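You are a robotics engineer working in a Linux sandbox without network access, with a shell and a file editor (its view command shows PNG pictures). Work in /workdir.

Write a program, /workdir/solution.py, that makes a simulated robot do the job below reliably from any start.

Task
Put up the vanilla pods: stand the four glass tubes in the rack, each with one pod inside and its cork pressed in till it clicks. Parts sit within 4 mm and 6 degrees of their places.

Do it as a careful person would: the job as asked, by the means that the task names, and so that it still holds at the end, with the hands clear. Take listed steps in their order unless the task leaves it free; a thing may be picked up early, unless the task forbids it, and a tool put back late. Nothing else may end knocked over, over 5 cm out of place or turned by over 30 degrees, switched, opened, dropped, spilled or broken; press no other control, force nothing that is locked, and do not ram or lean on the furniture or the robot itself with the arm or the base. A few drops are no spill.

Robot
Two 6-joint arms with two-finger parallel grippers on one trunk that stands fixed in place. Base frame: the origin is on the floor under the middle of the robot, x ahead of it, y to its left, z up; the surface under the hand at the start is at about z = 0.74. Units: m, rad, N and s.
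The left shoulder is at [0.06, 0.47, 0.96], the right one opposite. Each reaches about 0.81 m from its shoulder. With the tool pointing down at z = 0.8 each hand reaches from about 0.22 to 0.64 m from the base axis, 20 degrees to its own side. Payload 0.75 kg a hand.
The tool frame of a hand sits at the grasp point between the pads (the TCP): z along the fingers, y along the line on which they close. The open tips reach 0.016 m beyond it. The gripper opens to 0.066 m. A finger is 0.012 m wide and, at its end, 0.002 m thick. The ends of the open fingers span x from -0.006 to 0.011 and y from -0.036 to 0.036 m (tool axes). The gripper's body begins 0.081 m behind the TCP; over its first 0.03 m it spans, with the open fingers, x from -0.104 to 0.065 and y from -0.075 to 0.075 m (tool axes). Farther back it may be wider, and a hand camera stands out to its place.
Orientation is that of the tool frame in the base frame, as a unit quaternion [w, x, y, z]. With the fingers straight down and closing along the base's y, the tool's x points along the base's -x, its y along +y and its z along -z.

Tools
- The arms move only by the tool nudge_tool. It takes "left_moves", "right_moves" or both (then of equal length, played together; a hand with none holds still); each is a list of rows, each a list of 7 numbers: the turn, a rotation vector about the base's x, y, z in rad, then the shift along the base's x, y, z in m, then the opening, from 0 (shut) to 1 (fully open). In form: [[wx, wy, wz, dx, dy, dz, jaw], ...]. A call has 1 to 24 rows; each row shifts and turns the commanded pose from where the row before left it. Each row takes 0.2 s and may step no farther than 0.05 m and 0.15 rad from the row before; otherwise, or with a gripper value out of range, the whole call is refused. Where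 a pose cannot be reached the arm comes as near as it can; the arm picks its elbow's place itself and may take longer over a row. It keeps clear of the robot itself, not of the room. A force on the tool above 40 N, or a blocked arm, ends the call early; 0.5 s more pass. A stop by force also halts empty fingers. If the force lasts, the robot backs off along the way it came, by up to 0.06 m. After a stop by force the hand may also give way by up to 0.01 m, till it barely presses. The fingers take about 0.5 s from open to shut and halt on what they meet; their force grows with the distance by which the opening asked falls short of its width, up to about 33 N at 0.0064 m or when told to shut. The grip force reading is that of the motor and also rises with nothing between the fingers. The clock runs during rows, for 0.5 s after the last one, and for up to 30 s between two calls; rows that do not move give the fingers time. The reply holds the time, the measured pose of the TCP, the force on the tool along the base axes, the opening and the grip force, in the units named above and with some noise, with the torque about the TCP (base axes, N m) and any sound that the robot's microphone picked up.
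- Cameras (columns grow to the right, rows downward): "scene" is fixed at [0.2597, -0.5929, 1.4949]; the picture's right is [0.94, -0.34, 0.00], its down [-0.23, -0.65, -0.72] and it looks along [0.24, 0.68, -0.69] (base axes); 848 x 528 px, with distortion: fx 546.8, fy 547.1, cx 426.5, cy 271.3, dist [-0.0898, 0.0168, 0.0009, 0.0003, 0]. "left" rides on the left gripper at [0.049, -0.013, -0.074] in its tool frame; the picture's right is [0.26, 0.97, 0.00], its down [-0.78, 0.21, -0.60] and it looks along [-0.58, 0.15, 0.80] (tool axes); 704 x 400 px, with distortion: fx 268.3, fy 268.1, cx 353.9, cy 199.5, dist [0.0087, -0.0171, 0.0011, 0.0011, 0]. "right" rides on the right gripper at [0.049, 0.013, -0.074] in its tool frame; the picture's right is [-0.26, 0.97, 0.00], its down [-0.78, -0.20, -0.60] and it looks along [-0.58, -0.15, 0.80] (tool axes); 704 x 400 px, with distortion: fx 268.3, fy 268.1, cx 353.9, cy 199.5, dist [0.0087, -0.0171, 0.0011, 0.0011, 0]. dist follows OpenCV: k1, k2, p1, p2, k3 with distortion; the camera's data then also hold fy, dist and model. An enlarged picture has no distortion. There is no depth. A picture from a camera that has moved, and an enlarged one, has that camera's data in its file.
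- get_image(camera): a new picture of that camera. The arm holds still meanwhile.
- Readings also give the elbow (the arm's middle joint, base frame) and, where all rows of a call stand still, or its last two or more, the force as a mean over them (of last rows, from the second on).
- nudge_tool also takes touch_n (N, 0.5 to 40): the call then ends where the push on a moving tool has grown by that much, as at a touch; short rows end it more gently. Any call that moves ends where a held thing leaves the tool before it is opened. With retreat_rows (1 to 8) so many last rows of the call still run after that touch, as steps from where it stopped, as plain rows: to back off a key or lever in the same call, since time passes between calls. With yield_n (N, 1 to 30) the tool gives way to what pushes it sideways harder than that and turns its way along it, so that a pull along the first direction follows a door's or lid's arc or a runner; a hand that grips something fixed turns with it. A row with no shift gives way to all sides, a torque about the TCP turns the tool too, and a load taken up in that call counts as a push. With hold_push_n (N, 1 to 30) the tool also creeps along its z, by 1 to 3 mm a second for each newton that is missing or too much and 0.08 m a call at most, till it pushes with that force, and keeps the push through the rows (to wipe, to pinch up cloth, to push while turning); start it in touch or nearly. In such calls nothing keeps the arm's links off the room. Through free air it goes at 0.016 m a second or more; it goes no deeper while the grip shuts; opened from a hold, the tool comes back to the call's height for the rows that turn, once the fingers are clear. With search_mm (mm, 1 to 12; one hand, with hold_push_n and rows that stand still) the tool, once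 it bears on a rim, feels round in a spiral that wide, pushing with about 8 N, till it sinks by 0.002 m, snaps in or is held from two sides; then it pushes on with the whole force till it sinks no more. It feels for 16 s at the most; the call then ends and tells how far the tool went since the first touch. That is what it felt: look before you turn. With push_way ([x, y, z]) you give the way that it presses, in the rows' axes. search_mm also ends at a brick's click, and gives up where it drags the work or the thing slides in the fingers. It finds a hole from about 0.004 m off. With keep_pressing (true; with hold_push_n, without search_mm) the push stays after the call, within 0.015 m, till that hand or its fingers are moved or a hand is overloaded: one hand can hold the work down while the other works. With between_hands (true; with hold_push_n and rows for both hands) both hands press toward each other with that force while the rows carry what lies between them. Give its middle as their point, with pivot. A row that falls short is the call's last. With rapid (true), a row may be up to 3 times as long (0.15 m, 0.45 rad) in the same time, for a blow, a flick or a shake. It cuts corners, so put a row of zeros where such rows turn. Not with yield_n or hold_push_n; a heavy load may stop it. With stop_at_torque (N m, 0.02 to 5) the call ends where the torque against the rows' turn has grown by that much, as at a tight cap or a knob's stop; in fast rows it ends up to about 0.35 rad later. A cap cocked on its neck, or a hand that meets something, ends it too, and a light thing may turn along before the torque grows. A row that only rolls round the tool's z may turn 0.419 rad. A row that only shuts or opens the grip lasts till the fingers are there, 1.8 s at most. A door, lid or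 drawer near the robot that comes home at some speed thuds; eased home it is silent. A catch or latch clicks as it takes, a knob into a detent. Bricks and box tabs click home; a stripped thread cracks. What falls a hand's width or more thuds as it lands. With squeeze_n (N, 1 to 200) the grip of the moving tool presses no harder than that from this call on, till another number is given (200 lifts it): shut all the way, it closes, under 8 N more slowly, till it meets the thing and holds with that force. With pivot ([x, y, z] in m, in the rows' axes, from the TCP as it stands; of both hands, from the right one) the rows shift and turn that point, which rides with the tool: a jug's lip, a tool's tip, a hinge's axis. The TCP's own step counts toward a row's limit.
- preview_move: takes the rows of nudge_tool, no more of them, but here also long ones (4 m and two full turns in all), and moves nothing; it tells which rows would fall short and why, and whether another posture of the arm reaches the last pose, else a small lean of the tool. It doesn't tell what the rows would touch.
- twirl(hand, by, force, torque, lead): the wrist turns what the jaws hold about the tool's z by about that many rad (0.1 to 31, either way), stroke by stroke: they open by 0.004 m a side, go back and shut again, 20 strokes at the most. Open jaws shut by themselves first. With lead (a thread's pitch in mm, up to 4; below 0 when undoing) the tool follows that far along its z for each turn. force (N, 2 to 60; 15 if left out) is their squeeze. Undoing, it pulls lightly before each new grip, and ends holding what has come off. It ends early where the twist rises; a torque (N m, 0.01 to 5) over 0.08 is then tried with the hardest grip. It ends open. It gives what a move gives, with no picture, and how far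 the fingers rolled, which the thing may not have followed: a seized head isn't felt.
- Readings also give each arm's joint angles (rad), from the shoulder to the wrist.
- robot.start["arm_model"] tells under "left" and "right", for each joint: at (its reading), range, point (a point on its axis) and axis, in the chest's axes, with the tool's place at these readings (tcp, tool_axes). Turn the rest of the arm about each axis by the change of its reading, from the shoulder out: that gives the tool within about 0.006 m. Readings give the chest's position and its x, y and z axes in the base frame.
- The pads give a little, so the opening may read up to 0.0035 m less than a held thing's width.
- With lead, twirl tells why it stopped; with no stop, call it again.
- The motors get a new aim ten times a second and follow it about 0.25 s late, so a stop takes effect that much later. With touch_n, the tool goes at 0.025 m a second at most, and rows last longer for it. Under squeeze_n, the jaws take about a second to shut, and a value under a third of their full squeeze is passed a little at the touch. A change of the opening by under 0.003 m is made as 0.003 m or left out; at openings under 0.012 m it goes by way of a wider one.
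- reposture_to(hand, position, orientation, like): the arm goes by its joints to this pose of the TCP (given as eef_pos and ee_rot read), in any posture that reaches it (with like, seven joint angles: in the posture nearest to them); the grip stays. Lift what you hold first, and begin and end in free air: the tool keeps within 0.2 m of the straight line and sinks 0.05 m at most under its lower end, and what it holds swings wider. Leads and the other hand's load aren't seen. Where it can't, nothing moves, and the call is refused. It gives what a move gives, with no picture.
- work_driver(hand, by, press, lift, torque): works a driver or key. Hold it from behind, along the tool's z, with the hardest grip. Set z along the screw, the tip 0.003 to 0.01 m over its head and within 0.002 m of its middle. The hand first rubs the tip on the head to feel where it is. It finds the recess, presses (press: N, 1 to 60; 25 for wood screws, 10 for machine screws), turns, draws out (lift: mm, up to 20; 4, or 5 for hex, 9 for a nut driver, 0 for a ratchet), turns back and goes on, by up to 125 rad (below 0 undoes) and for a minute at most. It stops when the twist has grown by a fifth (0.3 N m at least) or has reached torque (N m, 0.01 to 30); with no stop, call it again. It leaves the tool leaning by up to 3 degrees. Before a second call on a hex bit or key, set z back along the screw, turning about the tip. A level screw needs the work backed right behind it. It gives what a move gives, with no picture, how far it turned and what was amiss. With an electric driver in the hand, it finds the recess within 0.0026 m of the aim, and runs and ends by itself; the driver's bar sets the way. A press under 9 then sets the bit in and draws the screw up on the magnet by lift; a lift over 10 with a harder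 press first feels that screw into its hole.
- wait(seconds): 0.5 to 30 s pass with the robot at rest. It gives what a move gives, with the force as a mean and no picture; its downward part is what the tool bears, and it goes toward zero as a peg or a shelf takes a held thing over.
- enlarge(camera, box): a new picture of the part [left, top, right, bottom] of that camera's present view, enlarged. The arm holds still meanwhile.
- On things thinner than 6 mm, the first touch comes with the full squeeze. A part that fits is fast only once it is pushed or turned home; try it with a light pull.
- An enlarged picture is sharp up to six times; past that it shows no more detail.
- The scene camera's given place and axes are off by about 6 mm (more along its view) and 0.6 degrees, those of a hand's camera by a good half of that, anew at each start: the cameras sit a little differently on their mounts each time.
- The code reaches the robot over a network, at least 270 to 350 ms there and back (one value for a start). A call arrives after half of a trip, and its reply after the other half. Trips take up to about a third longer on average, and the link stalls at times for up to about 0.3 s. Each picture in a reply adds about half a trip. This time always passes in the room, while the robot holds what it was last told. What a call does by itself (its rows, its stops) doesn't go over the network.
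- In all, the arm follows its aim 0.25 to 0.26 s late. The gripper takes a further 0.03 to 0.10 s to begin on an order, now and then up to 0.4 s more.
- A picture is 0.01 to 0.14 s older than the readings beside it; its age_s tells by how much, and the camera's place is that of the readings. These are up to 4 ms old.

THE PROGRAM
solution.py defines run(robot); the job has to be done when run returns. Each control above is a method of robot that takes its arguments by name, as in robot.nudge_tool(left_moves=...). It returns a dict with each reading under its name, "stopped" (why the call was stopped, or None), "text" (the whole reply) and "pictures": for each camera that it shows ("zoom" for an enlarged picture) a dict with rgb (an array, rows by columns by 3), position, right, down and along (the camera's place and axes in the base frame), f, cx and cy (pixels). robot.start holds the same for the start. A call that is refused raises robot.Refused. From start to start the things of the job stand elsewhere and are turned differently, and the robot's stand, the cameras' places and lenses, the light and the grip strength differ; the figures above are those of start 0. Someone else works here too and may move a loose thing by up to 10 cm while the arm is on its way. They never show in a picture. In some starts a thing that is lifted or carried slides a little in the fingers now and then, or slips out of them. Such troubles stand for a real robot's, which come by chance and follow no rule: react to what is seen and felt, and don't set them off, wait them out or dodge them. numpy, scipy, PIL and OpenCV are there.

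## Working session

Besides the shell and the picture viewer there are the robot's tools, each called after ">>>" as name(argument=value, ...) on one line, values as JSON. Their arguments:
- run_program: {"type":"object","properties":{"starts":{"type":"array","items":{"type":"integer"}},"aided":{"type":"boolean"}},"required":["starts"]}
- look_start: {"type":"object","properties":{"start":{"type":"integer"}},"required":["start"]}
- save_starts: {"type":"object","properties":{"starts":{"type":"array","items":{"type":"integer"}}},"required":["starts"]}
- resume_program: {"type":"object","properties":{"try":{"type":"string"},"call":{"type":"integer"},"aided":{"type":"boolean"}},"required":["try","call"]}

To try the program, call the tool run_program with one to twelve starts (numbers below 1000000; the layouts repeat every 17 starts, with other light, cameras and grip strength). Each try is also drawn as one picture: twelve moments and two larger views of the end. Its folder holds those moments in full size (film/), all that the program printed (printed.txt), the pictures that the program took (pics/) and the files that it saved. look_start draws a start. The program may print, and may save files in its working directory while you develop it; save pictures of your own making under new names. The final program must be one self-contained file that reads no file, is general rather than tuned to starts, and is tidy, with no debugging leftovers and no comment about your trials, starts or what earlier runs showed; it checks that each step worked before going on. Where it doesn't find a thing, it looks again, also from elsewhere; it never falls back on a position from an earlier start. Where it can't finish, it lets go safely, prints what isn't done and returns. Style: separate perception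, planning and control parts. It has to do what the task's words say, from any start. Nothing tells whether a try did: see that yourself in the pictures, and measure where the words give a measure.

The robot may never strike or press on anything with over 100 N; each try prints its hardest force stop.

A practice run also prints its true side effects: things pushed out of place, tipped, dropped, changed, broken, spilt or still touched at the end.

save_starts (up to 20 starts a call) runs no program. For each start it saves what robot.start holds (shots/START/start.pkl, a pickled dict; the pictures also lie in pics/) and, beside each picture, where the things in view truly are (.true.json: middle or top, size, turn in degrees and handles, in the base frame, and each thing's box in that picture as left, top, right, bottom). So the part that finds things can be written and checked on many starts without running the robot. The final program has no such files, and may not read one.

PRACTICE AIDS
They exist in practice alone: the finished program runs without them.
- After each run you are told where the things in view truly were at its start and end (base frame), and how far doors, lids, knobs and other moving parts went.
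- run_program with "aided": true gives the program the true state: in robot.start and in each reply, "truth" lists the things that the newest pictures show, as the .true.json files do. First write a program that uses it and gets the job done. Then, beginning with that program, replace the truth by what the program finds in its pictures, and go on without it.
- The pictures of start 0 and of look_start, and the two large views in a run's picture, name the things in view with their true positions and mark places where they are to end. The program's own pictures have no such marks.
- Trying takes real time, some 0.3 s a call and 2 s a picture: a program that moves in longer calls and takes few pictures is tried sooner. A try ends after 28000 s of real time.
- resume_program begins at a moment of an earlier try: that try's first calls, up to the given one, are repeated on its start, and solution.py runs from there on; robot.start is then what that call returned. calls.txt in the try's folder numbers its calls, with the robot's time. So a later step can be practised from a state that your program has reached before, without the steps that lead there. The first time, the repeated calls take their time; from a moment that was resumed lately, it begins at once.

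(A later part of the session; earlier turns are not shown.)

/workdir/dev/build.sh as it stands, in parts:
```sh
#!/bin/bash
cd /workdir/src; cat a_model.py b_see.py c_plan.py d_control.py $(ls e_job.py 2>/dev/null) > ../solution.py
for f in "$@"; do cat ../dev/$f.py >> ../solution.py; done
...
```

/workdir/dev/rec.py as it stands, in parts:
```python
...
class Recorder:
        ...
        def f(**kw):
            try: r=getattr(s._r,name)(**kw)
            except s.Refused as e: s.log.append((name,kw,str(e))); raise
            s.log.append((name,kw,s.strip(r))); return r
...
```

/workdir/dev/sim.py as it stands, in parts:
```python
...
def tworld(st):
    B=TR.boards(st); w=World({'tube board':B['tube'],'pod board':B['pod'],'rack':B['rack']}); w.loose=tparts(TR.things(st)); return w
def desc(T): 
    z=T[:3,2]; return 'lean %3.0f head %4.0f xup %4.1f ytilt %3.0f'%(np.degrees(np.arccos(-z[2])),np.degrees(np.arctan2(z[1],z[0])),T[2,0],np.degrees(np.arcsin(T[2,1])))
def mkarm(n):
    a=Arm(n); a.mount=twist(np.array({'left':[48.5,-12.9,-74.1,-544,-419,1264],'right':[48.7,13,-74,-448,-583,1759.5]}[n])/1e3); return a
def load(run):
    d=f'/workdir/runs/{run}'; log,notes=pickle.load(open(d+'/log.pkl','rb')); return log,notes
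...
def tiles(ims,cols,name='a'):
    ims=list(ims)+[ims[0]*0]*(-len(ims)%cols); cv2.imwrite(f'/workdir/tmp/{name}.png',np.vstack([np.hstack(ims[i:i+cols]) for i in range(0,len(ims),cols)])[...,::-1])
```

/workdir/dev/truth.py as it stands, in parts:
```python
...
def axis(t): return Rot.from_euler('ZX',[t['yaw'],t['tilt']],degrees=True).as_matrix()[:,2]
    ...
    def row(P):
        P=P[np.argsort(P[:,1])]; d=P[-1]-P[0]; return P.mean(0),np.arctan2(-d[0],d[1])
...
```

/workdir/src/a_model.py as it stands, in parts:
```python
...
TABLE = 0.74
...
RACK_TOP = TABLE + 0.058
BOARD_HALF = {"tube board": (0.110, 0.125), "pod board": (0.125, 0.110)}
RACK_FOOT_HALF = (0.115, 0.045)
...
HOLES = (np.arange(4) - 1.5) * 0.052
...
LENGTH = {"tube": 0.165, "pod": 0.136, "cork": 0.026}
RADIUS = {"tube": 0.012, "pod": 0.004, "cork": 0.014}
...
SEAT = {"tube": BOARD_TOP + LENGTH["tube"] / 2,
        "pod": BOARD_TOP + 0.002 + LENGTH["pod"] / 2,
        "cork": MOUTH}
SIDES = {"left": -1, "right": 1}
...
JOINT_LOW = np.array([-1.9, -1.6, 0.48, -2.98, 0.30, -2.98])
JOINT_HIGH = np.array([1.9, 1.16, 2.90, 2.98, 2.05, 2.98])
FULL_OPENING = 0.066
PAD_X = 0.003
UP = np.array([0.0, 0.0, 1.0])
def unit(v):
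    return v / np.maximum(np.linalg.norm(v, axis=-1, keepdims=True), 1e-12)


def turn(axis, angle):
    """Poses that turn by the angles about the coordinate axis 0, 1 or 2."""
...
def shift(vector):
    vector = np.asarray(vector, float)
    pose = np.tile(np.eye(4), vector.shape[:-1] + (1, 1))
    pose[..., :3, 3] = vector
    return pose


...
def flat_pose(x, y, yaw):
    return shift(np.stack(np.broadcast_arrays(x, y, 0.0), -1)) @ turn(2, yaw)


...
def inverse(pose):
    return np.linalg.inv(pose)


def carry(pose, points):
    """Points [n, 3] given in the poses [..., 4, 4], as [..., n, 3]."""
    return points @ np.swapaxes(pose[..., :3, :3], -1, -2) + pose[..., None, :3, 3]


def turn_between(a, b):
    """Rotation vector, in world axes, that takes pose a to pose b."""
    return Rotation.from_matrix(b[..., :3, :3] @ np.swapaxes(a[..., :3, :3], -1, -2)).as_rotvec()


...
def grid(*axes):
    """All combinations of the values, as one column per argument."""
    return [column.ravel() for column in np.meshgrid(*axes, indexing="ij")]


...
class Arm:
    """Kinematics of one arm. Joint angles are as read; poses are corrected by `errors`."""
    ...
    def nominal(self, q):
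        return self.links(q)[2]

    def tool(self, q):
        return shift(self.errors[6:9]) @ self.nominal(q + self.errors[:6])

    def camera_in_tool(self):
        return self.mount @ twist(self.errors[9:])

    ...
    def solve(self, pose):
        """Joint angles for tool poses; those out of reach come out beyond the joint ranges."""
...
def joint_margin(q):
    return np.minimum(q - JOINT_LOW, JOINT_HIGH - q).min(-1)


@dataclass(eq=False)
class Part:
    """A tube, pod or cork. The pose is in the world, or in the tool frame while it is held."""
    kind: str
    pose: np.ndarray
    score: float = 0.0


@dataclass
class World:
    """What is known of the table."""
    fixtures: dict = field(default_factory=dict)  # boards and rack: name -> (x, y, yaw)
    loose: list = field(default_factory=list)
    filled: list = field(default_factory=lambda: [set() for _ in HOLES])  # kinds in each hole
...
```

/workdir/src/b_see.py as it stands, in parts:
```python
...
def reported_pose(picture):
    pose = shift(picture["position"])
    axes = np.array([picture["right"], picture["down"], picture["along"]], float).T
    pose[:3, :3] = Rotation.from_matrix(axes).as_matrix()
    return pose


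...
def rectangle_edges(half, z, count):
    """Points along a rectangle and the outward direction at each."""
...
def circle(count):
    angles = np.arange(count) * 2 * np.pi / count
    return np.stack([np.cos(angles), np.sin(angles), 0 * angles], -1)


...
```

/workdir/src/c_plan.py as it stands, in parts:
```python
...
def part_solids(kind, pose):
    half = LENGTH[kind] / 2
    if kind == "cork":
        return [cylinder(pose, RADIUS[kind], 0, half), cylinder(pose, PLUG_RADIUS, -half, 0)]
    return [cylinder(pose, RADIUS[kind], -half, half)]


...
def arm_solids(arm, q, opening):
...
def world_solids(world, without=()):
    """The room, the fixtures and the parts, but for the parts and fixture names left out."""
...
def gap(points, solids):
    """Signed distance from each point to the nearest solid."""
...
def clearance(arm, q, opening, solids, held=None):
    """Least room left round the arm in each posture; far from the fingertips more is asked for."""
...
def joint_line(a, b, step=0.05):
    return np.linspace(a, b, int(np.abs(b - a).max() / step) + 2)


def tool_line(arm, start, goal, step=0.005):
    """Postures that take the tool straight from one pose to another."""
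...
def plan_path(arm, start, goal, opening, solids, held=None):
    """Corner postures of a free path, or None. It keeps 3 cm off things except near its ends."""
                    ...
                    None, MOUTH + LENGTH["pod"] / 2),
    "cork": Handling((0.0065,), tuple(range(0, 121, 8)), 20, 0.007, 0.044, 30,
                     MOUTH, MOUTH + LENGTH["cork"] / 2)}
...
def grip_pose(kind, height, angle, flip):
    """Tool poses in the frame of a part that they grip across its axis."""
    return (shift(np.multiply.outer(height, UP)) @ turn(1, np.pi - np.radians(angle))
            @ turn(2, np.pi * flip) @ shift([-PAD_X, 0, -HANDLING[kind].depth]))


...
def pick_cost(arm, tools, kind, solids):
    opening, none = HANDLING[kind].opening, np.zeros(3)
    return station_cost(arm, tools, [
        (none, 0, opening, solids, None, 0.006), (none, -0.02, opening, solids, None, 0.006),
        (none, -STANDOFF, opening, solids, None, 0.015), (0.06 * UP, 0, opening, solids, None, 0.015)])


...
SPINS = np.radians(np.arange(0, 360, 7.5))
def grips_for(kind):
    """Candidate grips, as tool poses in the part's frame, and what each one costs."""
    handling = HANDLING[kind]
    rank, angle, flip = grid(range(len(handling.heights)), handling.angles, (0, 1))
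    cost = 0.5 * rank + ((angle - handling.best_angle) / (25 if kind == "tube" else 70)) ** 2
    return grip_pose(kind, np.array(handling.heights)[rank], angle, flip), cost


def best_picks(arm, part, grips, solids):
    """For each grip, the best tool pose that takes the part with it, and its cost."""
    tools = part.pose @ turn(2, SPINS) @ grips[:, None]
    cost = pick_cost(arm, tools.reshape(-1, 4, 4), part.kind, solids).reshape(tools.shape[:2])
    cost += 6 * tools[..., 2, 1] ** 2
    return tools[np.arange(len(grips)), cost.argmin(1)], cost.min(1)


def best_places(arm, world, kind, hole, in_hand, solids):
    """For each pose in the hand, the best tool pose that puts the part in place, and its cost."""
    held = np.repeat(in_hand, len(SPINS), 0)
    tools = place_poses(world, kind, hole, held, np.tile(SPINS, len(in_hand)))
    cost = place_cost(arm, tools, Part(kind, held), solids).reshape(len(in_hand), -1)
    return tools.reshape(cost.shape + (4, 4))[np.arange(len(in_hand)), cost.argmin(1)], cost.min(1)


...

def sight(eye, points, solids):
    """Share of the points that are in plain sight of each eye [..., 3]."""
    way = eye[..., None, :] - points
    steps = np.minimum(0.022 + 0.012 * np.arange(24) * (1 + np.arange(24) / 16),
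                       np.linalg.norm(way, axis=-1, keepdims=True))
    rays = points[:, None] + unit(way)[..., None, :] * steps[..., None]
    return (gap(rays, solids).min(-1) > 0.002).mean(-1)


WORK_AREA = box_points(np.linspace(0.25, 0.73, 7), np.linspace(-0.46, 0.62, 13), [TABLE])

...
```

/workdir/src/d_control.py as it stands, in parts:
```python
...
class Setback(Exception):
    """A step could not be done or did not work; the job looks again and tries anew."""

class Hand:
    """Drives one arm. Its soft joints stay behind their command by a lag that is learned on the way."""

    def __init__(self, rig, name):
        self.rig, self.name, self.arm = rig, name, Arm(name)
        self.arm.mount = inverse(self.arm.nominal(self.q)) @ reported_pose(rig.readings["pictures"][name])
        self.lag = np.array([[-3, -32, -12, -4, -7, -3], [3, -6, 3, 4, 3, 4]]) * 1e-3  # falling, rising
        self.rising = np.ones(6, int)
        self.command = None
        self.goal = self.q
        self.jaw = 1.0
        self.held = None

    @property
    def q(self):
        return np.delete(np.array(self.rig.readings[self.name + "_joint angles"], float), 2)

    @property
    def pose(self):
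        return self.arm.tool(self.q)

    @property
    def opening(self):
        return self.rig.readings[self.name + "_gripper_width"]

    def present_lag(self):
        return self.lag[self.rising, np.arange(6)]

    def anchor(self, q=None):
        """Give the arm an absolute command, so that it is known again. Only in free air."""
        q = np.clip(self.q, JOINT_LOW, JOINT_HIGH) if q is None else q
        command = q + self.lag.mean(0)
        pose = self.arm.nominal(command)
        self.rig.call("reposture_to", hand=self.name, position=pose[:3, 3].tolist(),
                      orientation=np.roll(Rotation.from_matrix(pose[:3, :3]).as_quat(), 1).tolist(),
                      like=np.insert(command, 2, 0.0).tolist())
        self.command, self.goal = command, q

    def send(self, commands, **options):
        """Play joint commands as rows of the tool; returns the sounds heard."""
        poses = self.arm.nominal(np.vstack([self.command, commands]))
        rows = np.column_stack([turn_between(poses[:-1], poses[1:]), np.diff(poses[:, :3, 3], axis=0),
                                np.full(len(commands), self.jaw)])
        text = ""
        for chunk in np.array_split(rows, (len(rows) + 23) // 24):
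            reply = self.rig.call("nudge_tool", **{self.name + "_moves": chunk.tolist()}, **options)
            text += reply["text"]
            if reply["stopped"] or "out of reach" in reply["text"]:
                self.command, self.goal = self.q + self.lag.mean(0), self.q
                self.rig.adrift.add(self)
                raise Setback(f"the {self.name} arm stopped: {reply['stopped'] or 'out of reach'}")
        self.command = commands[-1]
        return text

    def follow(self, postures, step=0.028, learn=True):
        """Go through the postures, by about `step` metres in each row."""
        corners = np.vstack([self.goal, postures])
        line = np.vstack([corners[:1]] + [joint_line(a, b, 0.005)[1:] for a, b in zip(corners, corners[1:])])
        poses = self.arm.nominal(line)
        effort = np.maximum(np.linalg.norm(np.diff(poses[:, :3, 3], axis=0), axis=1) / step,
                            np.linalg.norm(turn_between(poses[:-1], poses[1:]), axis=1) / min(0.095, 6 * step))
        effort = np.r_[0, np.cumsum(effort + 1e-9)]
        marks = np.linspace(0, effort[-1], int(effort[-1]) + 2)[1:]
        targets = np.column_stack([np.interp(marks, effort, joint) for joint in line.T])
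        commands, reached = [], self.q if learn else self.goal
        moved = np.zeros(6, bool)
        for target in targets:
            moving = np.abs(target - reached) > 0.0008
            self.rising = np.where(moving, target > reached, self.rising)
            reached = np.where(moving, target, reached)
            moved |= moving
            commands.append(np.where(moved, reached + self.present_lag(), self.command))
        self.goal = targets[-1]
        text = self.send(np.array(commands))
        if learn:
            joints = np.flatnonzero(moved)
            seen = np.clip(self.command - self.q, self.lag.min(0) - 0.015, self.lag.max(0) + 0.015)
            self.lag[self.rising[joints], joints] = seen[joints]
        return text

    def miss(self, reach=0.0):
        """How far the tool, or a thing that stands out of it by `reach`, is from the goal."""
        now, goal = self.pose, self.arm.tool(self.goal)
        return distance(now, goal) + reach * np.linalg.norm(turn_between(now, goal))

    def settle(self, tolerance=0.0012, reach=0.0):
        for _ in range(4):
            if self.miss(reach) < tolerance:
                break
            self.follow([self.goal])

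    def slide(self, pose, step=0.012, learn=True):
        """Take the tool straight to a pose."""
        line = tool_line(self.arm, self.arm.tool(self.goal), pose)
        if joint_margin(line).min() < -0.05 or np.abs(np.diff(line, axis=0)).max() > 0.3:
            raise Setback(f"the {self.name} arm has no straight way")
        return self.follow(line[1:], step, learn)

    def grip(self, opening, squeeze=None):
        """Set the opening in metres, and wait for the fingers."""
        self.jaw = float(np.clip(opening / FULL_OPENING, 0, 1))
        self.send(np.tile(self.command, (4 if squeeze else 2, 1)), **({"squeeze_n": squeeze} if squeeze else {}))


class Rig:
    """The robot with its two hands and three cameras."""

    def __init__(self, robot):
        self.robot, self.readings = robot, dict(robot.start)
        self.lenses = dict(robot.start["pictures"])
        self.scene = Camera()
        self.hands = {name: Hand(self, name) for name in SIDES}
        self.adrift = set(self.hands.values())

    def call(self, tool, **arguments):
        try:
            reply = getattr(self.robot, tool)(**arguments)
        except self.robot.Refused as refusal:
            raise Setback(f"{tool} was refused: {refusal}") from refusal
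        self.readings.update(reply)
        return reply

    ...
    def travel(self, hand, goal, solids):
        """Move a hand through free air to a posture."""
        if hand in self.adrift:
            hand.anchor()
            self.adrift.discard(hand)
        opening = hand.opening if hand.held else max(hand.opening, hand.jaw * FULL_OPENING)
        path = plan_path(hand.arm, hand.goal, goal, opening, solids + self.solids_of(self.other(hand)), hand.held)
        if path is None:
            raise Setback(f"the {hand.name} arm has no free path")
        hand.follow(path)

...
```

View /workdir/tmp/a.png

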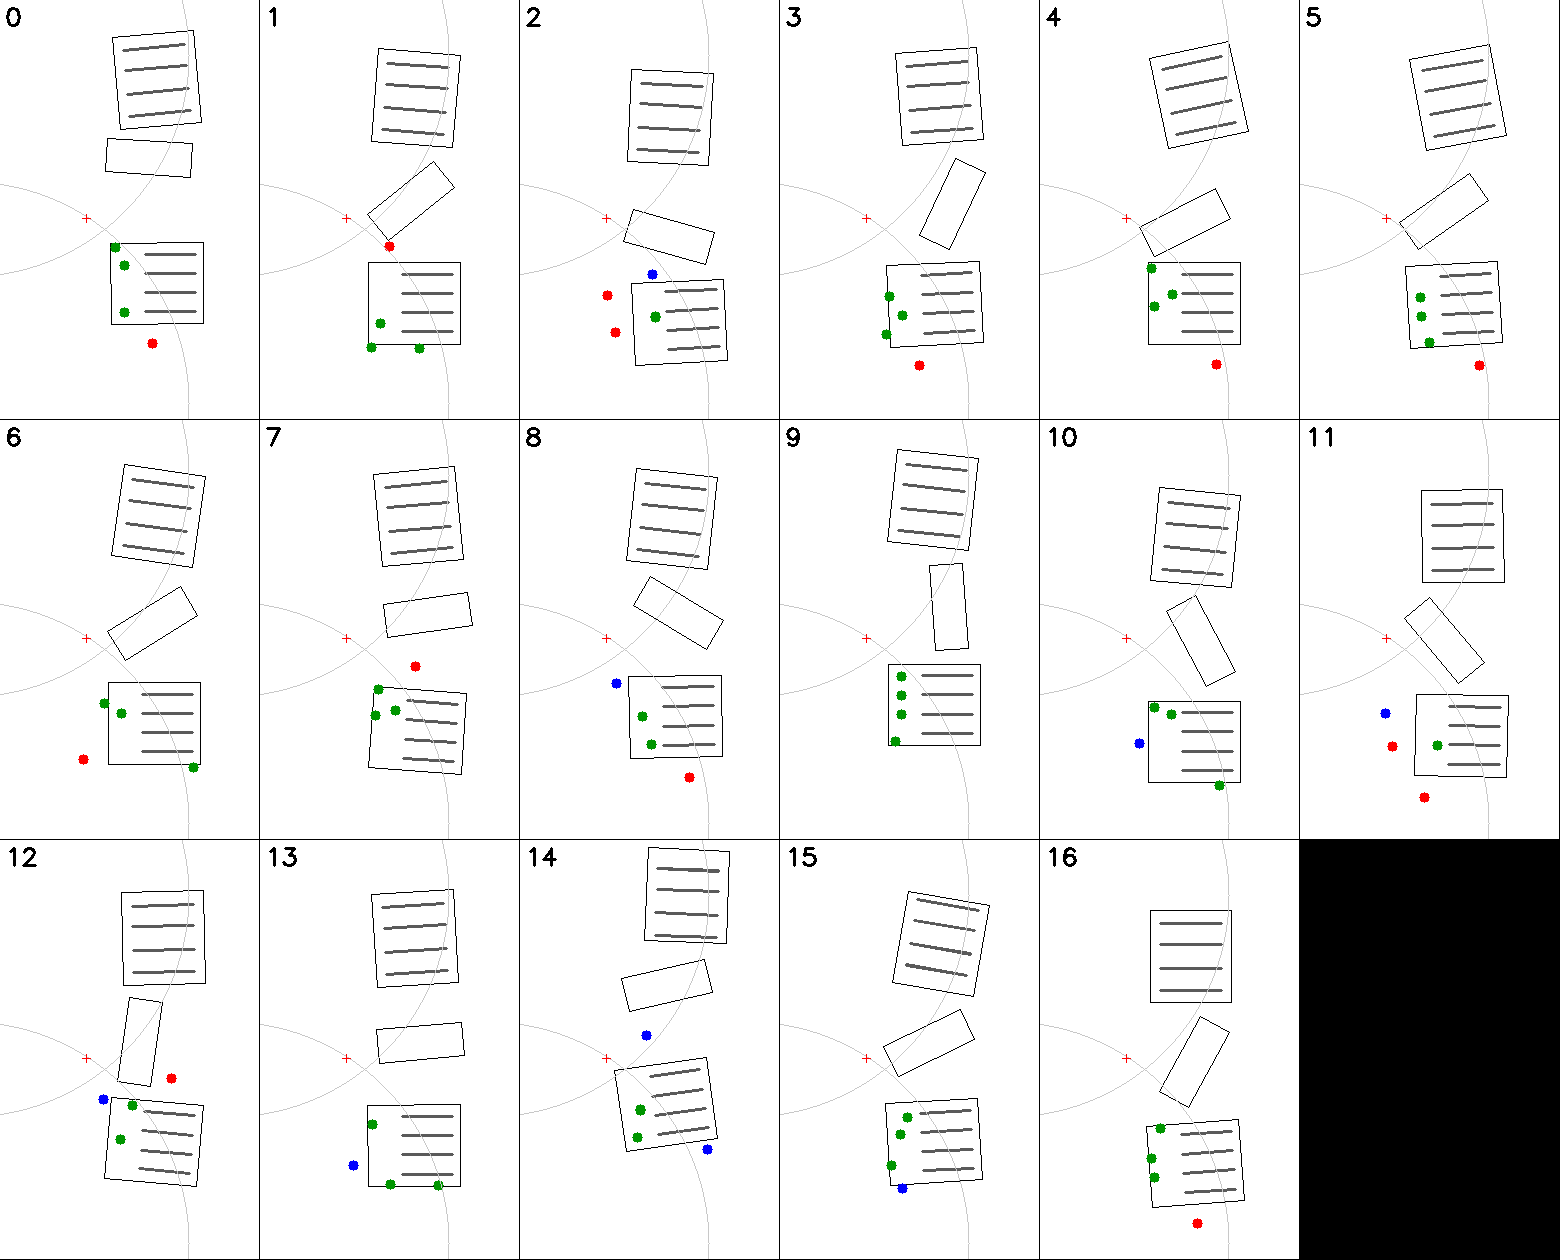

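```bash
cd /workdir/src; python - <<'EOF'
s=open('d_control.py').read()
a=s.index('class Hand:'); b=s.index('class Rig:')
new='''class Hand:
    """Drives one arm, whose soft joints sag and stick within a band of friction round their command."""

    SAG = np.array([0, -21, -7, 2, 0, 0]) * 1e-3
    FRICTION = np.array([2.5, 10.5, 4.5, 2.5, 2.5, 2]) * 1e-3
    SCATTER = np.array([1, 2, 1.5, 1.5, 1.5, 1.5]) * 1e-3
    STIFFNESS = np.array([64, 200, 235, 75, 80, 60])

    def __init__(self, rig, name):
        self.rig, self.name, self.arm = rig, name, Arm(name)
        self.arm.mount = inverse(self.arm.nominal(self.q)) @ reported_pose(rig.readings["pictures"][name])
        self.sag = self.SAG.copy()
        self.command = None  # joint command; None while it is not known
        self.jaw = 1.0
        self.held = None

    @property
    def q(self):
        return np.delete(np.array(self.rig.readings[self.name + "_joint angles"], float), 2)

    @property
    def pose(self):
        return self.arm.tool(self.q)

    @property
    def opening(self):
        return self.rig.readings[self.name + "_gripper_width"]

    def anchor(self):
        """Command the present posture absolutely, so that the command is known."""
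        command = np.clip(self.q, JOINT_LOW - 0.05, JOINT_HIGH + 0.05) + self.sag
        pose = self.arm.nominal(command)
        self.rig.call("reposture_to", hand=self.name, position=pose[:3, 3].tolist(),
                      orientation=np.roll(Rotation.from_matrix(pose[:3, :3]).as_quat(), 1).tolist(),
                      like=np.insert(command, 2, 0.0).tolist())
        self.command = command

    def send(self, commands, **options):
        """Play joint commands as rows of the tool; returns the text of the replies."""
        if self.command is None:
            self.anchor()
        commands = np.vstack([joint_line(self.command, commands[0], 0.05), commands[1:]])
        poses = self.arm.nominal(commands)
        rows = np.column_stack([turn_between(poses[:-1], poses[1:]), np.diff(poses[:, :3, 3], axis=0),
                                np.full(len(commands) - 1, self.jaw)])
        text, self.command = "", None
        for chunk in np.array_split(rows, (len(rows) + 23) // 24):
            reply = self.rig.call("nudge_tool", **{self.name + "_moves": chunk.tolist()}, **options)
            text += reply["text"]
            if reply["stopped"] or "out of reach" in reply["text"]:
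                raise Setback(f"the {self.name} arm stopped: {reply['stopped'] or 'out of reach'}")
        self.command = commands[-1]
        return text

    def follow(self, postures, step=0.028, strain=None):
        """Go through the postures by about `step` metres a row.

        `strain` is added to the commands to bear a load. Without it the way is free and the sag is learned.
        """
        corners = np.vstack([self.q, postures])
        line = np.vstack([corners[:1]] + [joint_line(a, b, 0.005)[1:] for a, b in zip(corners, corners[1:])])
        poses = self.arm.nominal(line)
        effort = np.maximum(np.linalg.norm(np.diff(poses[:, :3, 3], axis=0), axis=1) / step,
                            np.linalg.norm(turn_between(poses[:-1], poses[1:]), axis=1) / min(0.095, 6 * step))
        effort = np.r_[0, np.cumsum(effort + 1e-9)]
        marks = np.linspace(0, effort[-1], int(effort[-1]) + 2)[1:]
        offset = self.sag if strain is None else self.sag + strain
        commands, reached, way = [], self.q, np.zeros(6)
        for target in np.column_stack([np.interp(marks, effort, joint) for joint in line.T]):
            moving = np.abs(target - reached) > 0.0005
            way = np.where(moving, np.sign(target - reached), way)
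            reached = np.where(moving, target, reached)
            commands.append(reached + offset + way * self.FRICTION)
        text = self.send(np.array(commands + commands[-1:] * 2 + [reached + offset]))
        if strain is None:
            self.sag = np.clip(self.sag + 0.5 * (reached - self.q), self.SAG - 0.02, self.SAG + 0.02)
        return text

    def slide(self, pose, step=0.012, strain=None):
        """Take the tool straight to a pose."""
        line = tool_line(self.arm, self.pose, pose)
        if joint_margin(line[1:]).min() < -0.06 or np.abs(np.diff(line, axis=0)).max() > 0.3:
            raise Setback(f"the {self.name} arm has no straight way")
        return self.follow(line[1:], step, strain)

    def settle(self, pose, point=np.zeros(3), tolerance=0.001):
        """Trim the tool's pose, above all at a point of the tool frame, by as few joints as will do."""
        for _ in range(8):
            slopes = self.arm.slopes(self.q, point) * [[1], [1], [0.6], [0.04], [0.04], [0.04]]
            error = np.r_[(carry(pose, point[None]) - carry(self.pose, point[None]))[0] * [1, 1, 0.6],
                          0.04 * turn_between(self.pose, pose)]
            if np.linalg.norm(error) < tolerance:
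                return
            trims = []
            for used in itertools.product((0, 1), repeat=6):
                moved = slopes * used
                trim = np.linalg.solve(moved.T @ moved + 1e-4 * np.eye(6), moved.T @ error)
                trims.append((((error - moved @ trim) ** 2).sum() + ((moved * self.SCATTER) ** 2).sum(), trim))
            trim = min(trims, key=lambda entry: entry[0])[1]
            if not trim.any():
                return
            self.follow([self.q + trim])

    def strain_for(self, force, point):
        """Joint deflections with which a point of the tool frame pushes with the force."""
        return force @ self.arm.slopes(self.q, point)[:3] / self.STIFFNESS

    def relax(self):
        """Stop pushing on anything."""
        self.send((self.q + self.sag)[None])

    def grip(self, opening, squeeze=None):
        """Set the opening in metres, and wait for the fingers."""
        self.jaw = float(np.clip(opening / FULL_OPENING, 0, 1))
        if self.command is None:
            self.anchor()
        self.send(np.tile(self.command, (4 if squeeze else 2, 1)), **({"squeeze_n": squeeze} if squeeze else {}))


'''
s=s[:a]+new+s[b:]
s=s.replace('''        self.adrift = set(self.hands.values())
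''','').replace('''        if hand in self.adrift:
            hand.anchor()
            self.adrift.discard(hand)
''','').replace('plan_path(hand.arm, hand.goal,','plan_path(hand.arm, hand.q,')
open('d_control.py','w').write(s)
s=open('a_model.py').read()
s=s.replace('''    def camera_in_tool(self):''','''    def slopes(self, q, point):
        """Jacobian of a point of the tool frame: its shift and turn for each joint."""
        now, moved = self.tool(q), self.tool(q + 1e-5 * np.eye(6))
        return 1e5 * np.hstack([(carry(moved, point[None]) - carry(now, point[None]))[:, 0],
                                turn_between(now, moved)]).T

    def camera_in_tool(self):''')
open('a_model.py','w').write(s)
EOF
cd ../dev; cat > t19.py <<'EOF'
from sim import *
arms={n:Arm(n) for n in SIDES}
# feasibility of canonical grips as a function of the rack's place
def cost(place):
    w=World({'rack':np.array(place)}); out=[]
    for kind,n,h,a in (('tube','left',.02,90),('pod','right',.018,70),('cork','right',.0065,24),('cork','right',.0065,88)):
        c=[]
        for hole in (3,2,1,0):
            g=grip_pose(kind,np.array([h,h]),np.array([a,a]),np.array([0,1]))
            c.append(best_places(arms[n],w,kind,hole,inverse(g),world_solids(w))[1].min())
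            if kind!='cork': w.filled[hole].add(kind)
        out.append(max(c))
    return out
for yaw in (0,25,-25,50,-50,90):
    print('yaw',yaw)
    for x in (.34,.37,.40,.43,.46):
        print(x,' | '.join(' '.join('%3.1f'%c if c<9 else ' - ' for c in cost([x,y,np.radians(yaw)])) for y in (-.04,0,.04,.08,.12)))
EOF
time python t19.py
```

```text
yaw 0
0.34 1.9 0.0 0.0 0.0 | 1.9 0.0 0.0 0.0 | 2.0 0.1 0.1 0.1 | 2.1 0.1 0.7 0.1 | 2.2 0.1  -  0.1
0.37 0.3 0.0 0.0 0.0 | 0.3 0.0 0.0 0.1 | 0.4 0.1 0.2 0.1 | 0.5 0.1  -  0.1 | 0.6 0.2  -  0.2
0.4 0.3 0.0 0.0 0.1 | 0.3 0.1 0.1 0.1 | 0.2 0.1  -  0.1 | 0.3 0.1  -  0.2 | 0.4 0.2  -  0.3
0.43 0.3 0.1 0.1 0.1 | 0.3 0.1 0.4 0.1 | 0.2 0.1  -  0.2 | 0.2 0.2  -  0.3 | 0.2 0.3  -  0.5
0.46 0.5 0.1 0.2 0.1 | 0.3 0.1  -  0.2 | 0.2 0.1  -  0.3 | 0.2 0.2  -  0.5 | 0.2 0.6  -  0.9
yaw 25
0.34  -  0.0 0.0 0.1 |  -  0.1 0.0 0.1 |  -  0.1 0.3 0.2 |  -  0.1  -  0.4 |  -  0.2  -  0.8
0.37  -  0.0 0.0 0.1 |  -  0.1 0.1 0.2 |  -  0.1  -  0.4 |  -  0.1  -  0.7 |  -  0.2  -   - 
0.4 1.0 0.1 0.1 0.2 | 1.1 0.1 0.4 0.4 |  -  0.1  -  0.7 |  -  0.2  -  1.1 |  -  0.4  -   - 
0.43 0.7 0.1 0.2 0.5 | 0.9 0.1  -  0.7 | 1.0 0.1  -  1.1 | 1.2 0.3  -   -  |  -  0.9  -   - 
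0.46 0.6 0.1  -  0.8 | 0.7 0.1  -  1.2 | 0.7 0.3  -   -  | 0.8 0.5  -   -  | 0.9  -   -   - 
yaw -25
0.34 0.2 0.1 0.0 0.2 | 0.2 0.1 0.0 0.2 | 0.2 0.1 0.0 0.3 | 0.4 0.1 0.1 0.3 |  -  0.2 0.9 0.4
0.37 0.3 0.0 0.0 0.1 | 0.2 0.1 0.0 0.1 | 0.2 0.1 0.0 0.1 | 0.3 0.1 0.3 0.2 | 0.6 0.1  -  0.2
0.4 0.4 0.0 0.0 0.1 | 0.3 0.0 0.0 0.1 | 0.2 0.1 0.1 0.1 | 0.3 0.1  -  0.1 | 0.4 0.1  -  0.1
0.43 0.6 0.0 0.0 0.1 | 0.4 0.0 0.1 0.1 | 0.3 0.1 0.4 0.1 | 0.2 0.1  -  0.1 | 0.2 0.2  -  0.2
0.46 0.9 0.1 0.0 0.0 | 0.5 0.1 0.3 0.1 | 0.4 0.1  -  0.1 | 0.3 0.1  -  0.1 | 0.2 0.2  -  0.2
yaw 50
0.34  -  0.1 0.0  -  |  -  0.1 0.1 1.0 |  -  0.2  -   -  |  -  0.2  -   -  |  -  0.3  -   - 
0.37  -  0.1 0.0  -  |  -  0.2 0.2 1.5 |  -  0.2  -   -  |  -  0.3  -   -  |  -  0.4  -   - 
0.4  -  0.2 0.1  -  |  -  0.2 0.9  -  |  -  0.2  -   -  |  -  0.3  -   -  |  -  0.9  -   - 
0.43  -  0.2 0.3  -  |  -  0.2  -   -  |  -  0.3  -   -  |  -  0.4  -   -  |  -   -   -   - 
0.46  -  0.2  -   -  |  -  0.2  -   -  |  -  0.4  -   -  |  -  1.7  -   -  |  -   -   -   - 
yaw -50
0.34 0.6 0.2 0.0 0.5 | 0.4 0.2 0.0 0.3 | 0.3 0.2 0.0 0.2 | 0.4 0.2 0.5 0.1 | 0.8 0.2  -  0.1
0.37 0.9 0.2 0.0 0.5 | 0.6 0.2 0.0 0.3 | 0.4 0.2 0.1 0.2 | 0.4 0.2  -  0.1 | 0.5 0.2  -  0.2
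0.4  -  0.1 0.0 0.3 | 0.8 0.1 0.0 0.2 | 0.6 0.1 0.2 0.1 | 0.4 0.1  -  0.1 | 0.4 0.2  -  0.2
0.43  -  0.0 0.0 0.1 |  -  0.0 0.1 0.1 | 0.9 0.1 0.6 0.1 | 0.6 0.1  -  0.1 | 0.5 0.2  -  0.2
0.46  -  0.0 0.0 0.1 |  -  0.1 0.1 0.1 |  -  0.1  -  0.1 | 1.0 0.1  -  0.1 | 0.7 0.3  -  0.3
yaw 90
0.34  -  0.2 0.0 0.1 |  -  0.2 0.0 0.2 |  -  0.2 0.5 0.4 |  -  0.2  -  1.0 |  -  0.3  -   - 
0.37  -  0.1 0.0 0.1 |  -  0.1 0.1 0.2 |  -  0.1  -  0.5 |  -  0.2  -  1.8 |  -  0.4  -   - 
0.4  -  0.0 0.0 0.1 |  -  0.1 0.3 0.3 |  -  0.1  -  0.5 |  -  0.2  -  1.9 |  -  0.6  -   - 
0.43  -  0.1 0.1 0.1 |  -  0.1  -  0.3 |  -  0.1  -  0.6 |  -  0.3  -  2.1 |  -  0.8  -   - 
0.46  -  0.1 0.3 0.2 |  -  0.1  -  0.4 |  -  0.2  -  0.8 |  -  0.4  -   -  |  -   -   -   - 
real	0m33.718s
user	0m33.276s
sys	0m0.508s
```

```bash
cd /workdir/src; python - <<'EOF'
s=open('a_model.py').read()
a=s.index('@dataclass\nclass World')
s=s[:a]+'''@dataclass
class World:
    """What is known of the table."""
    fixtures: dict = field(default_factory=dict)  # boards and rack: name -> (x, y, yaw)
    loose: list = field(default_factory=list)
    filled: list = field(default_factory=lambda: [set() for _ in HOLES])  # kinds in each hole
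    leans: np.ndarray = field(default_factory=lambda: np.zeros((len(HOLES), 3)))  # of the tubes' mouths

    def seat(self, kind, hole):
        """Pose of a part that is in place."""
        pose = flat_pose(*self.fixtures["rack"]) @ shift([HOLES[hole], 0, SEAT[kind]])
        return pose if kind == "tube" else shift(self.leans[hole]) @ pose
'''
open('a_model.py','w').write(s)

s=open('c_plan.py').read()
s=s.replace('tuple(range(0, 121, 8))','tuple(range(0, 153, 8))')
a=s.index('def sight(')
s=s[:a]+'''def lying_poses(kind):
    """Poses in which a part may be laid on the free table, and the grip's turns about its axis."""
    x, y, heading = grid((0.28, 0.34, 0.40), (-0.42, -0.33, -0.24, 0.30, 0.42), SPINS[::4])
    return shift((TABLE + RADIUS[kind] + 0.001) * UP) @ flat_pose(x, y, heading) @ turn(1, np.pi / 2)


def level_grips(arm, poses, kind, grips, solids):
    """Tool poses [pose, grip] that hold lying parts from above, and their costs."""
    tools = poses[:, None] @ turn(2, np.array([0, np.pi]))[:, None, None] @ grips
    tools = np.where((tools[0, ..., 2, 2] < tools[1, ..., 2, 2])[..., None, None], tools[0], tools[1])
    return tools, pick_cost(arm, tools.reshape(-1, 4, 4), kind, solids).reshape(tools.shape[:2])


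def plan_laying(arm, world, kind, grips, hole):
    """For each grip, the tool pose and cost of laying a part down where it is easy to bring to its hole."""
    solids = world_solids(world)
    poses = lying_poses(kind)
    spine = np.linspace(-0.5, 0.5, 5)[:, None] * LENGTH[kind] * UP
    poses = poses[gap(carry(poses, spine), solids[1:]).min(-1) > RADIUS[kind] + 0.025]
    tools, cost = level_grips(arm, poses, kind, grips, solids)
    later, onward = grips_for(kind)
    onward = onward + best_places(arm, world, kind, hole, inverse(later), solids)[1]
    live = np.isfinite(onward)
    onward = (level_grips(arm, poses, kind, later[live], solids)[1] + onward[live]).min(1, initial=8.0)
    cost += onward[:, None]
    return tools[cost.argmin(0), np.arange(len(grips))], cost.min(0)


def plan_relay(arm, world, part, hole):
    """Cost and pick pose of the best way to lay an awkward part down anew."""
    grips = grips_for(part.kind)[0]
    picks, cost = best_picks(arm, part, grips, world_solids(world, [part]))
    live = np.isfinite(cost)
    if live.any():
        cost[live] += plan_laying(arm, world, part.kind, grips[live], hole)[1]
    return cost.min(), picks[cost.argmin()]


RACK_GOAL = np.array([0.385, 0.02, -0.2])  # where both hands reach over all holes
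RACK_SLACK = np.array([0.03, 0.03, 0.33])
RACK_GYRATION = 0.059
PIN_DEPTH = 0.013


def rack_offset(places):
    """How far the rack is from its goal; up to one is near enough."""
    offset = places - RACK_GOAL
    offset[..., 2] = (offset[..., 2] + np.pi / 2) % np.pi - np.pi / 2
    return np.linalg.norm(offset / RACK_SLACK, axis=-1)


def trail(place, pins, paths):
    """Places that the rack takes as a pin, so far from its middle, goes along each path."""
    yaws = [np.full(len(paths), place[2])]
    for step in np.diff(paths, axis=1).transpose(1, 2, 0):
        yaw = yaws[-1]
        yaws.append(yaw + (step[1] * np.cos(yaw) - step[0] * np.sin(yaw)) / (pins + RACK_GYRATION ** 2 / pins))
    yaws = np.array(yaws).T
    return np.dstack([paths - pins[:, None, None] * np.dstack([np.cos(yaws), np.sin(yaws)]), yaws])


def plan_drag(arms, world):
    """Arm and tool poses that draw the rack near with the shut fingertips in a hole, or None."""
    random, count = np.random.default_rng(0), 3000
    place = world.fixtures["rack"]
    pins = random.choice([x for x, kinds in zip(HOLES, world.filled) if not kinds], count)
    start = place[:2] + np.outer(pins, [np.cos(place[2]), np.sin(place[2])])
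    end = RACK_GOAL[:2] - np.outer(np.abs(pins), [1, RACK_GOAL[2]]) + random.normal(0, 0.018, (count, 2))
    bend = (start + end) / 2 + random.normal(0, 0.09, (count, 2))
    share = np.linspace(0, 1, 17)[:, None]
    paths = (1 - share) ** 2 * start[:, None] + 2 * share * (1 - share) * bend[:, None] + share ** 2 * end[:, None]
    places = trail(place, pins, paths)
    cost = rack_offset(places[:, -1]) ** 2 + 2 * np.linalg.norm(np.diff(paths, axis=1), axis=2).sum(1)
    live = np.argsort(cost)[:600]
    outline = carry(flat_pose(*places[live].transpose(2, 0, 1)), rectangle_edges(RACK_FOOT_HALF, TABLE + 0.006, 7)[0])
    fixed = world_solids(World(world.fixtures), ["rack"])[1:]
    parts = [solid for part in world.loose for solid in part_solids(part.kind, part.pose)]
    for solids, weight in ((fixed, 3.0), (parts, 0.3)):
        room = gap(outline, solids).min(-1)
        cost[live] += weight * np.clip((np.minimum(room[:, :1], 0.012) - room) / 0.012, 0, 2).max(1) ** 2
    solids = world_solids(world, ["rack"])
    best, lowest = None, np.inf
    for index in live[np.argsort(cost[live])][:150:3]:
        tips = np.column_stack([paths[index], np.full(len(share), RACK_TOP - PIN_DEPTH)])
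        for arm in arms:
            heading = np.arctan2(*(tips[0] - arm.shoulder)[1::-1])
            lean, roll = grid(np.radians([8, 16, 23, 30, 37]), np.radians([0, 180, 90, 270]))
            turns = turn(2, heading) @ turn(1, np.pi - lean) @ turn(2, roll) @ shift([-PAD_X, 0, -0.016])
            tools = shift(tips) @ turns[:, None]
            q = arm.solve(np.concatenate([shift(0.04 * UP) @ tools[:, [0, -1]], tools], 1))
            total = cost[index] + 4 * lean ** 2 + 0.05 * np.arange(len(lean)) % 0.2
            total[(joint_margin(q).min(1) < 0.08) | (np.abs(np.diff(q[:, 2:], axis=1)).max((1, 2)) > 0.4)] = np.inf
            pick = total.argmin()
            if total[pick] < lowest and clearance(arm, q[pick], 0, solids).min() > 0.01:
                best, lowest = (arm, tools[pick]), total[pick]
    return best


'''+s[a:]
a=s.index('WORK_AREA =')
s=s[:a]+'''def plan_view(arm, q, points, solids, eye):
    """Posture, near q, in which a hand's camera sees the points across the line of sight of another eye."""
    middle = points.mean(0)
    reach, heading, slope, roll = grid((0.15, 0.2, 0.26), SPINS[::2], np.radians([10, 25, 40, 55]), SPINS[::8])
    gaze = shift(middle) @ turn(2, heading) @ turn(1, np.pi / 2 + slope) @ turn(2, roll) @ shift(-np.outer(reach, UP))
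    postures = np.vstack([q, arm.solve(gaze @ turn(1, 0.24) @ shift(-arm.mount[:3, 3]))])
    tools = arm.tool(postures)
    eyes = (tools @ arm.mount)[:, :3, 3]
    way = unit(middle - eyes)
    ahead = np.einsum("nji,nj->ni", tools[:, :3, :3], way)
    cost = (4 * np.linalg.norm(middle - eyes, axis=1) + 2 * (way @ unit(middle - eye)) ** 2 + way[:, 2] ** 2
            + 0.25 * np.minimum(np.abs(postures - q).max(1), 2))
    usable = (joint_margin(postures) > 0.05) & (np.abs(ahead - [-0.24, 0, 0.95]) < [0.12, 0.35, 1]).all(1)
    live = np.flatnonzero(usable)
    live = live[clearance(arm, postures[live], 0.0, solids) > 0.035]
    cost[live] += 4 * (1 - sight(eyes[live], points, solids))
    live = live[np.argsort(cost[live])][:25]
    hiding = [4 * (1 - sight(eye, points, arm_solids(arm, postures[k], 0.0))) for k in live]
    return postures[live[np.argsort(cost[live] + hiding)]]


'''+s[a:]
open('c_plan.py','w').write(s)
EOF
cd ../dev; cat > t20.py <<'EOF'
from sim import *
arms=[mkarm(n) for n in SIDES]; ims=[]
for st in range(17):
    w=tworld(st); t=time.time(); r=plan_drag(arms,w)
    im=np.full((300,260,3),255,np.uint8); f=lambda p:(int((p[0]-.15)*370),int((.45-p[1])*370))
    def rect(pl,h,c): cv2.polylines(im,[np.array([f(p) for p in carry(flat_pose(*pl),np.array([[i*h[0],j*h[1],0] for i,j in((1,1),(-1,1),(-1,-1),(1,-1))]))])],True,c)
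    for n in BOARD_HALF: rect(w.fixtures[n],BOARD_HALF[n],(0,0,0))
    for p in w.loose:
        if p.kind=='cork': cv2.circle(im,f(p.pose[:3,3]),5,(0,0,255),-1)
    if r:
        arm,tools=r; tips=carry(tools,np.array([[PAD_X,0,.016]]))[:,0]; pl=w.fixtures['rack']; pin=(tips[0,:2]-pl[:2])@[np.cos(pl[2]),np.sin(pl[2])]
        P=trail(pl,np.array([pin]),tips[None,:,:2])[0]
        for p in P[::2]: rect(p,RACK_FOOT_HALF,(200,200,200))
        rect(P[-1],RACK_FOOT_HALF,(0,150,0)); cv2.polylines(im,[np.array([f(p) for p in tips])],False,(255,0,0))
        print(st,arm.name,'pin %.3f'%pin,desc(tools[0]),'off %.2f'%rack_offset(P[-1]),P[-1].round(3),'%.1fs'%(time.time()-t))
    else: print(st,None)
    rect(w.fixtures['rack'],RACK_FOOT_HALF,(0,0,0)); cv2.putText(im,str(st),(5,25),0,.8,0,2); im[:,-1]=0; im[-1]=0; ims.append(im[...,::-1])
tiles(ims,6)
EOF
python t20.py
```

```text
0 left pin 0.078 lean   8 head  -33 xup -0.1 ytilt   0 off 1.16 [0.371 0.041 3.202] 0.3s
1 left pin 0.078 lean  16 head  -45 xup -0.3 ytilt   0 off 0.32 [ 0.381  0.026 -3.276] 0.2s
2 left pin -0.078 lean  16 head  -48 xup -0.3 ytilt   0 off 0.12 [ 0.388  0.021 -0.204] 0.2s
3 left pin 0.026 lean  30 head  -34 xup -0.5 ytilt   0 off 0.49 [0.379 0.01  2.843] 0.2s
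4 right pin 0.078 lean   8 head   48 xup -0.1 ytilt   0 off 0.19 [ 0.388  0.02  -3.289] 0.3s
5 left pin 0.078 lean  16 head  -48 xup -0.3 ytilt   0 off 0.13 [ 0.388  0.019 -3.313] 0.2s
6 left pin -0.078 lean  16 head  -45 xup -0.3 ytilt   0 off 0.19 [ 0.39   0.02  -0.168] 0.2s
7 left pin -0.078 lean   8 head  -40 xup -0.1 ytilt   0 off 0.45 [ 0.384  0.033 -0.184] 0.3s
8 left pin -0.026 lean   8 head  -36 xup -0.1 ytilt   0 off 0.57 [ 0.395  0.022 -0.046] 0.2s
9 left pin 0.026 lean  16 head  -31 xup -0.3 ytilt   0 off 0.59 [0.392 0.031 3.07 ] 0.2s
10 left pin -0.078 lean   8 head  -38 xup -0.0 ytilt   8 off 0.19 [ 0.382  0.025 -0.217] 0.2s
11 left pin 0.078 lean   8 head  -42 xup -0.1 ytilt   0 off 0.12 [0.388 0.018 2.95 ] 0.2s
12 left pin -0.026 lean   8 head  -38 xup -0.1 ytilt   0 off 0.18 [ 0.387  0.025 -0.213] 0.2s
13 left pin -0.078 lean   8 head  -42 xup -0.1 ytilt   0 off 0.37 [ 0.388  0.03  -0.155] 0.2s
14 left pin -0.078 lean   8 head  -22 xup -0.1 ytilt   0 off 0.79 [ 0.371  0.028 -0.009] 0.3s
15 left pin -0.078 lean   8 head  -46 xup -0.1 ytilt   0 off 0.22 [ 0.388  0.026 -0.203] 0.2s
16 right pin 0.078 lean  16 head   42 xup -0.3 ytilt   0 off 0.14 [ 0.388  0.018 -3.317] 0.2s
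```

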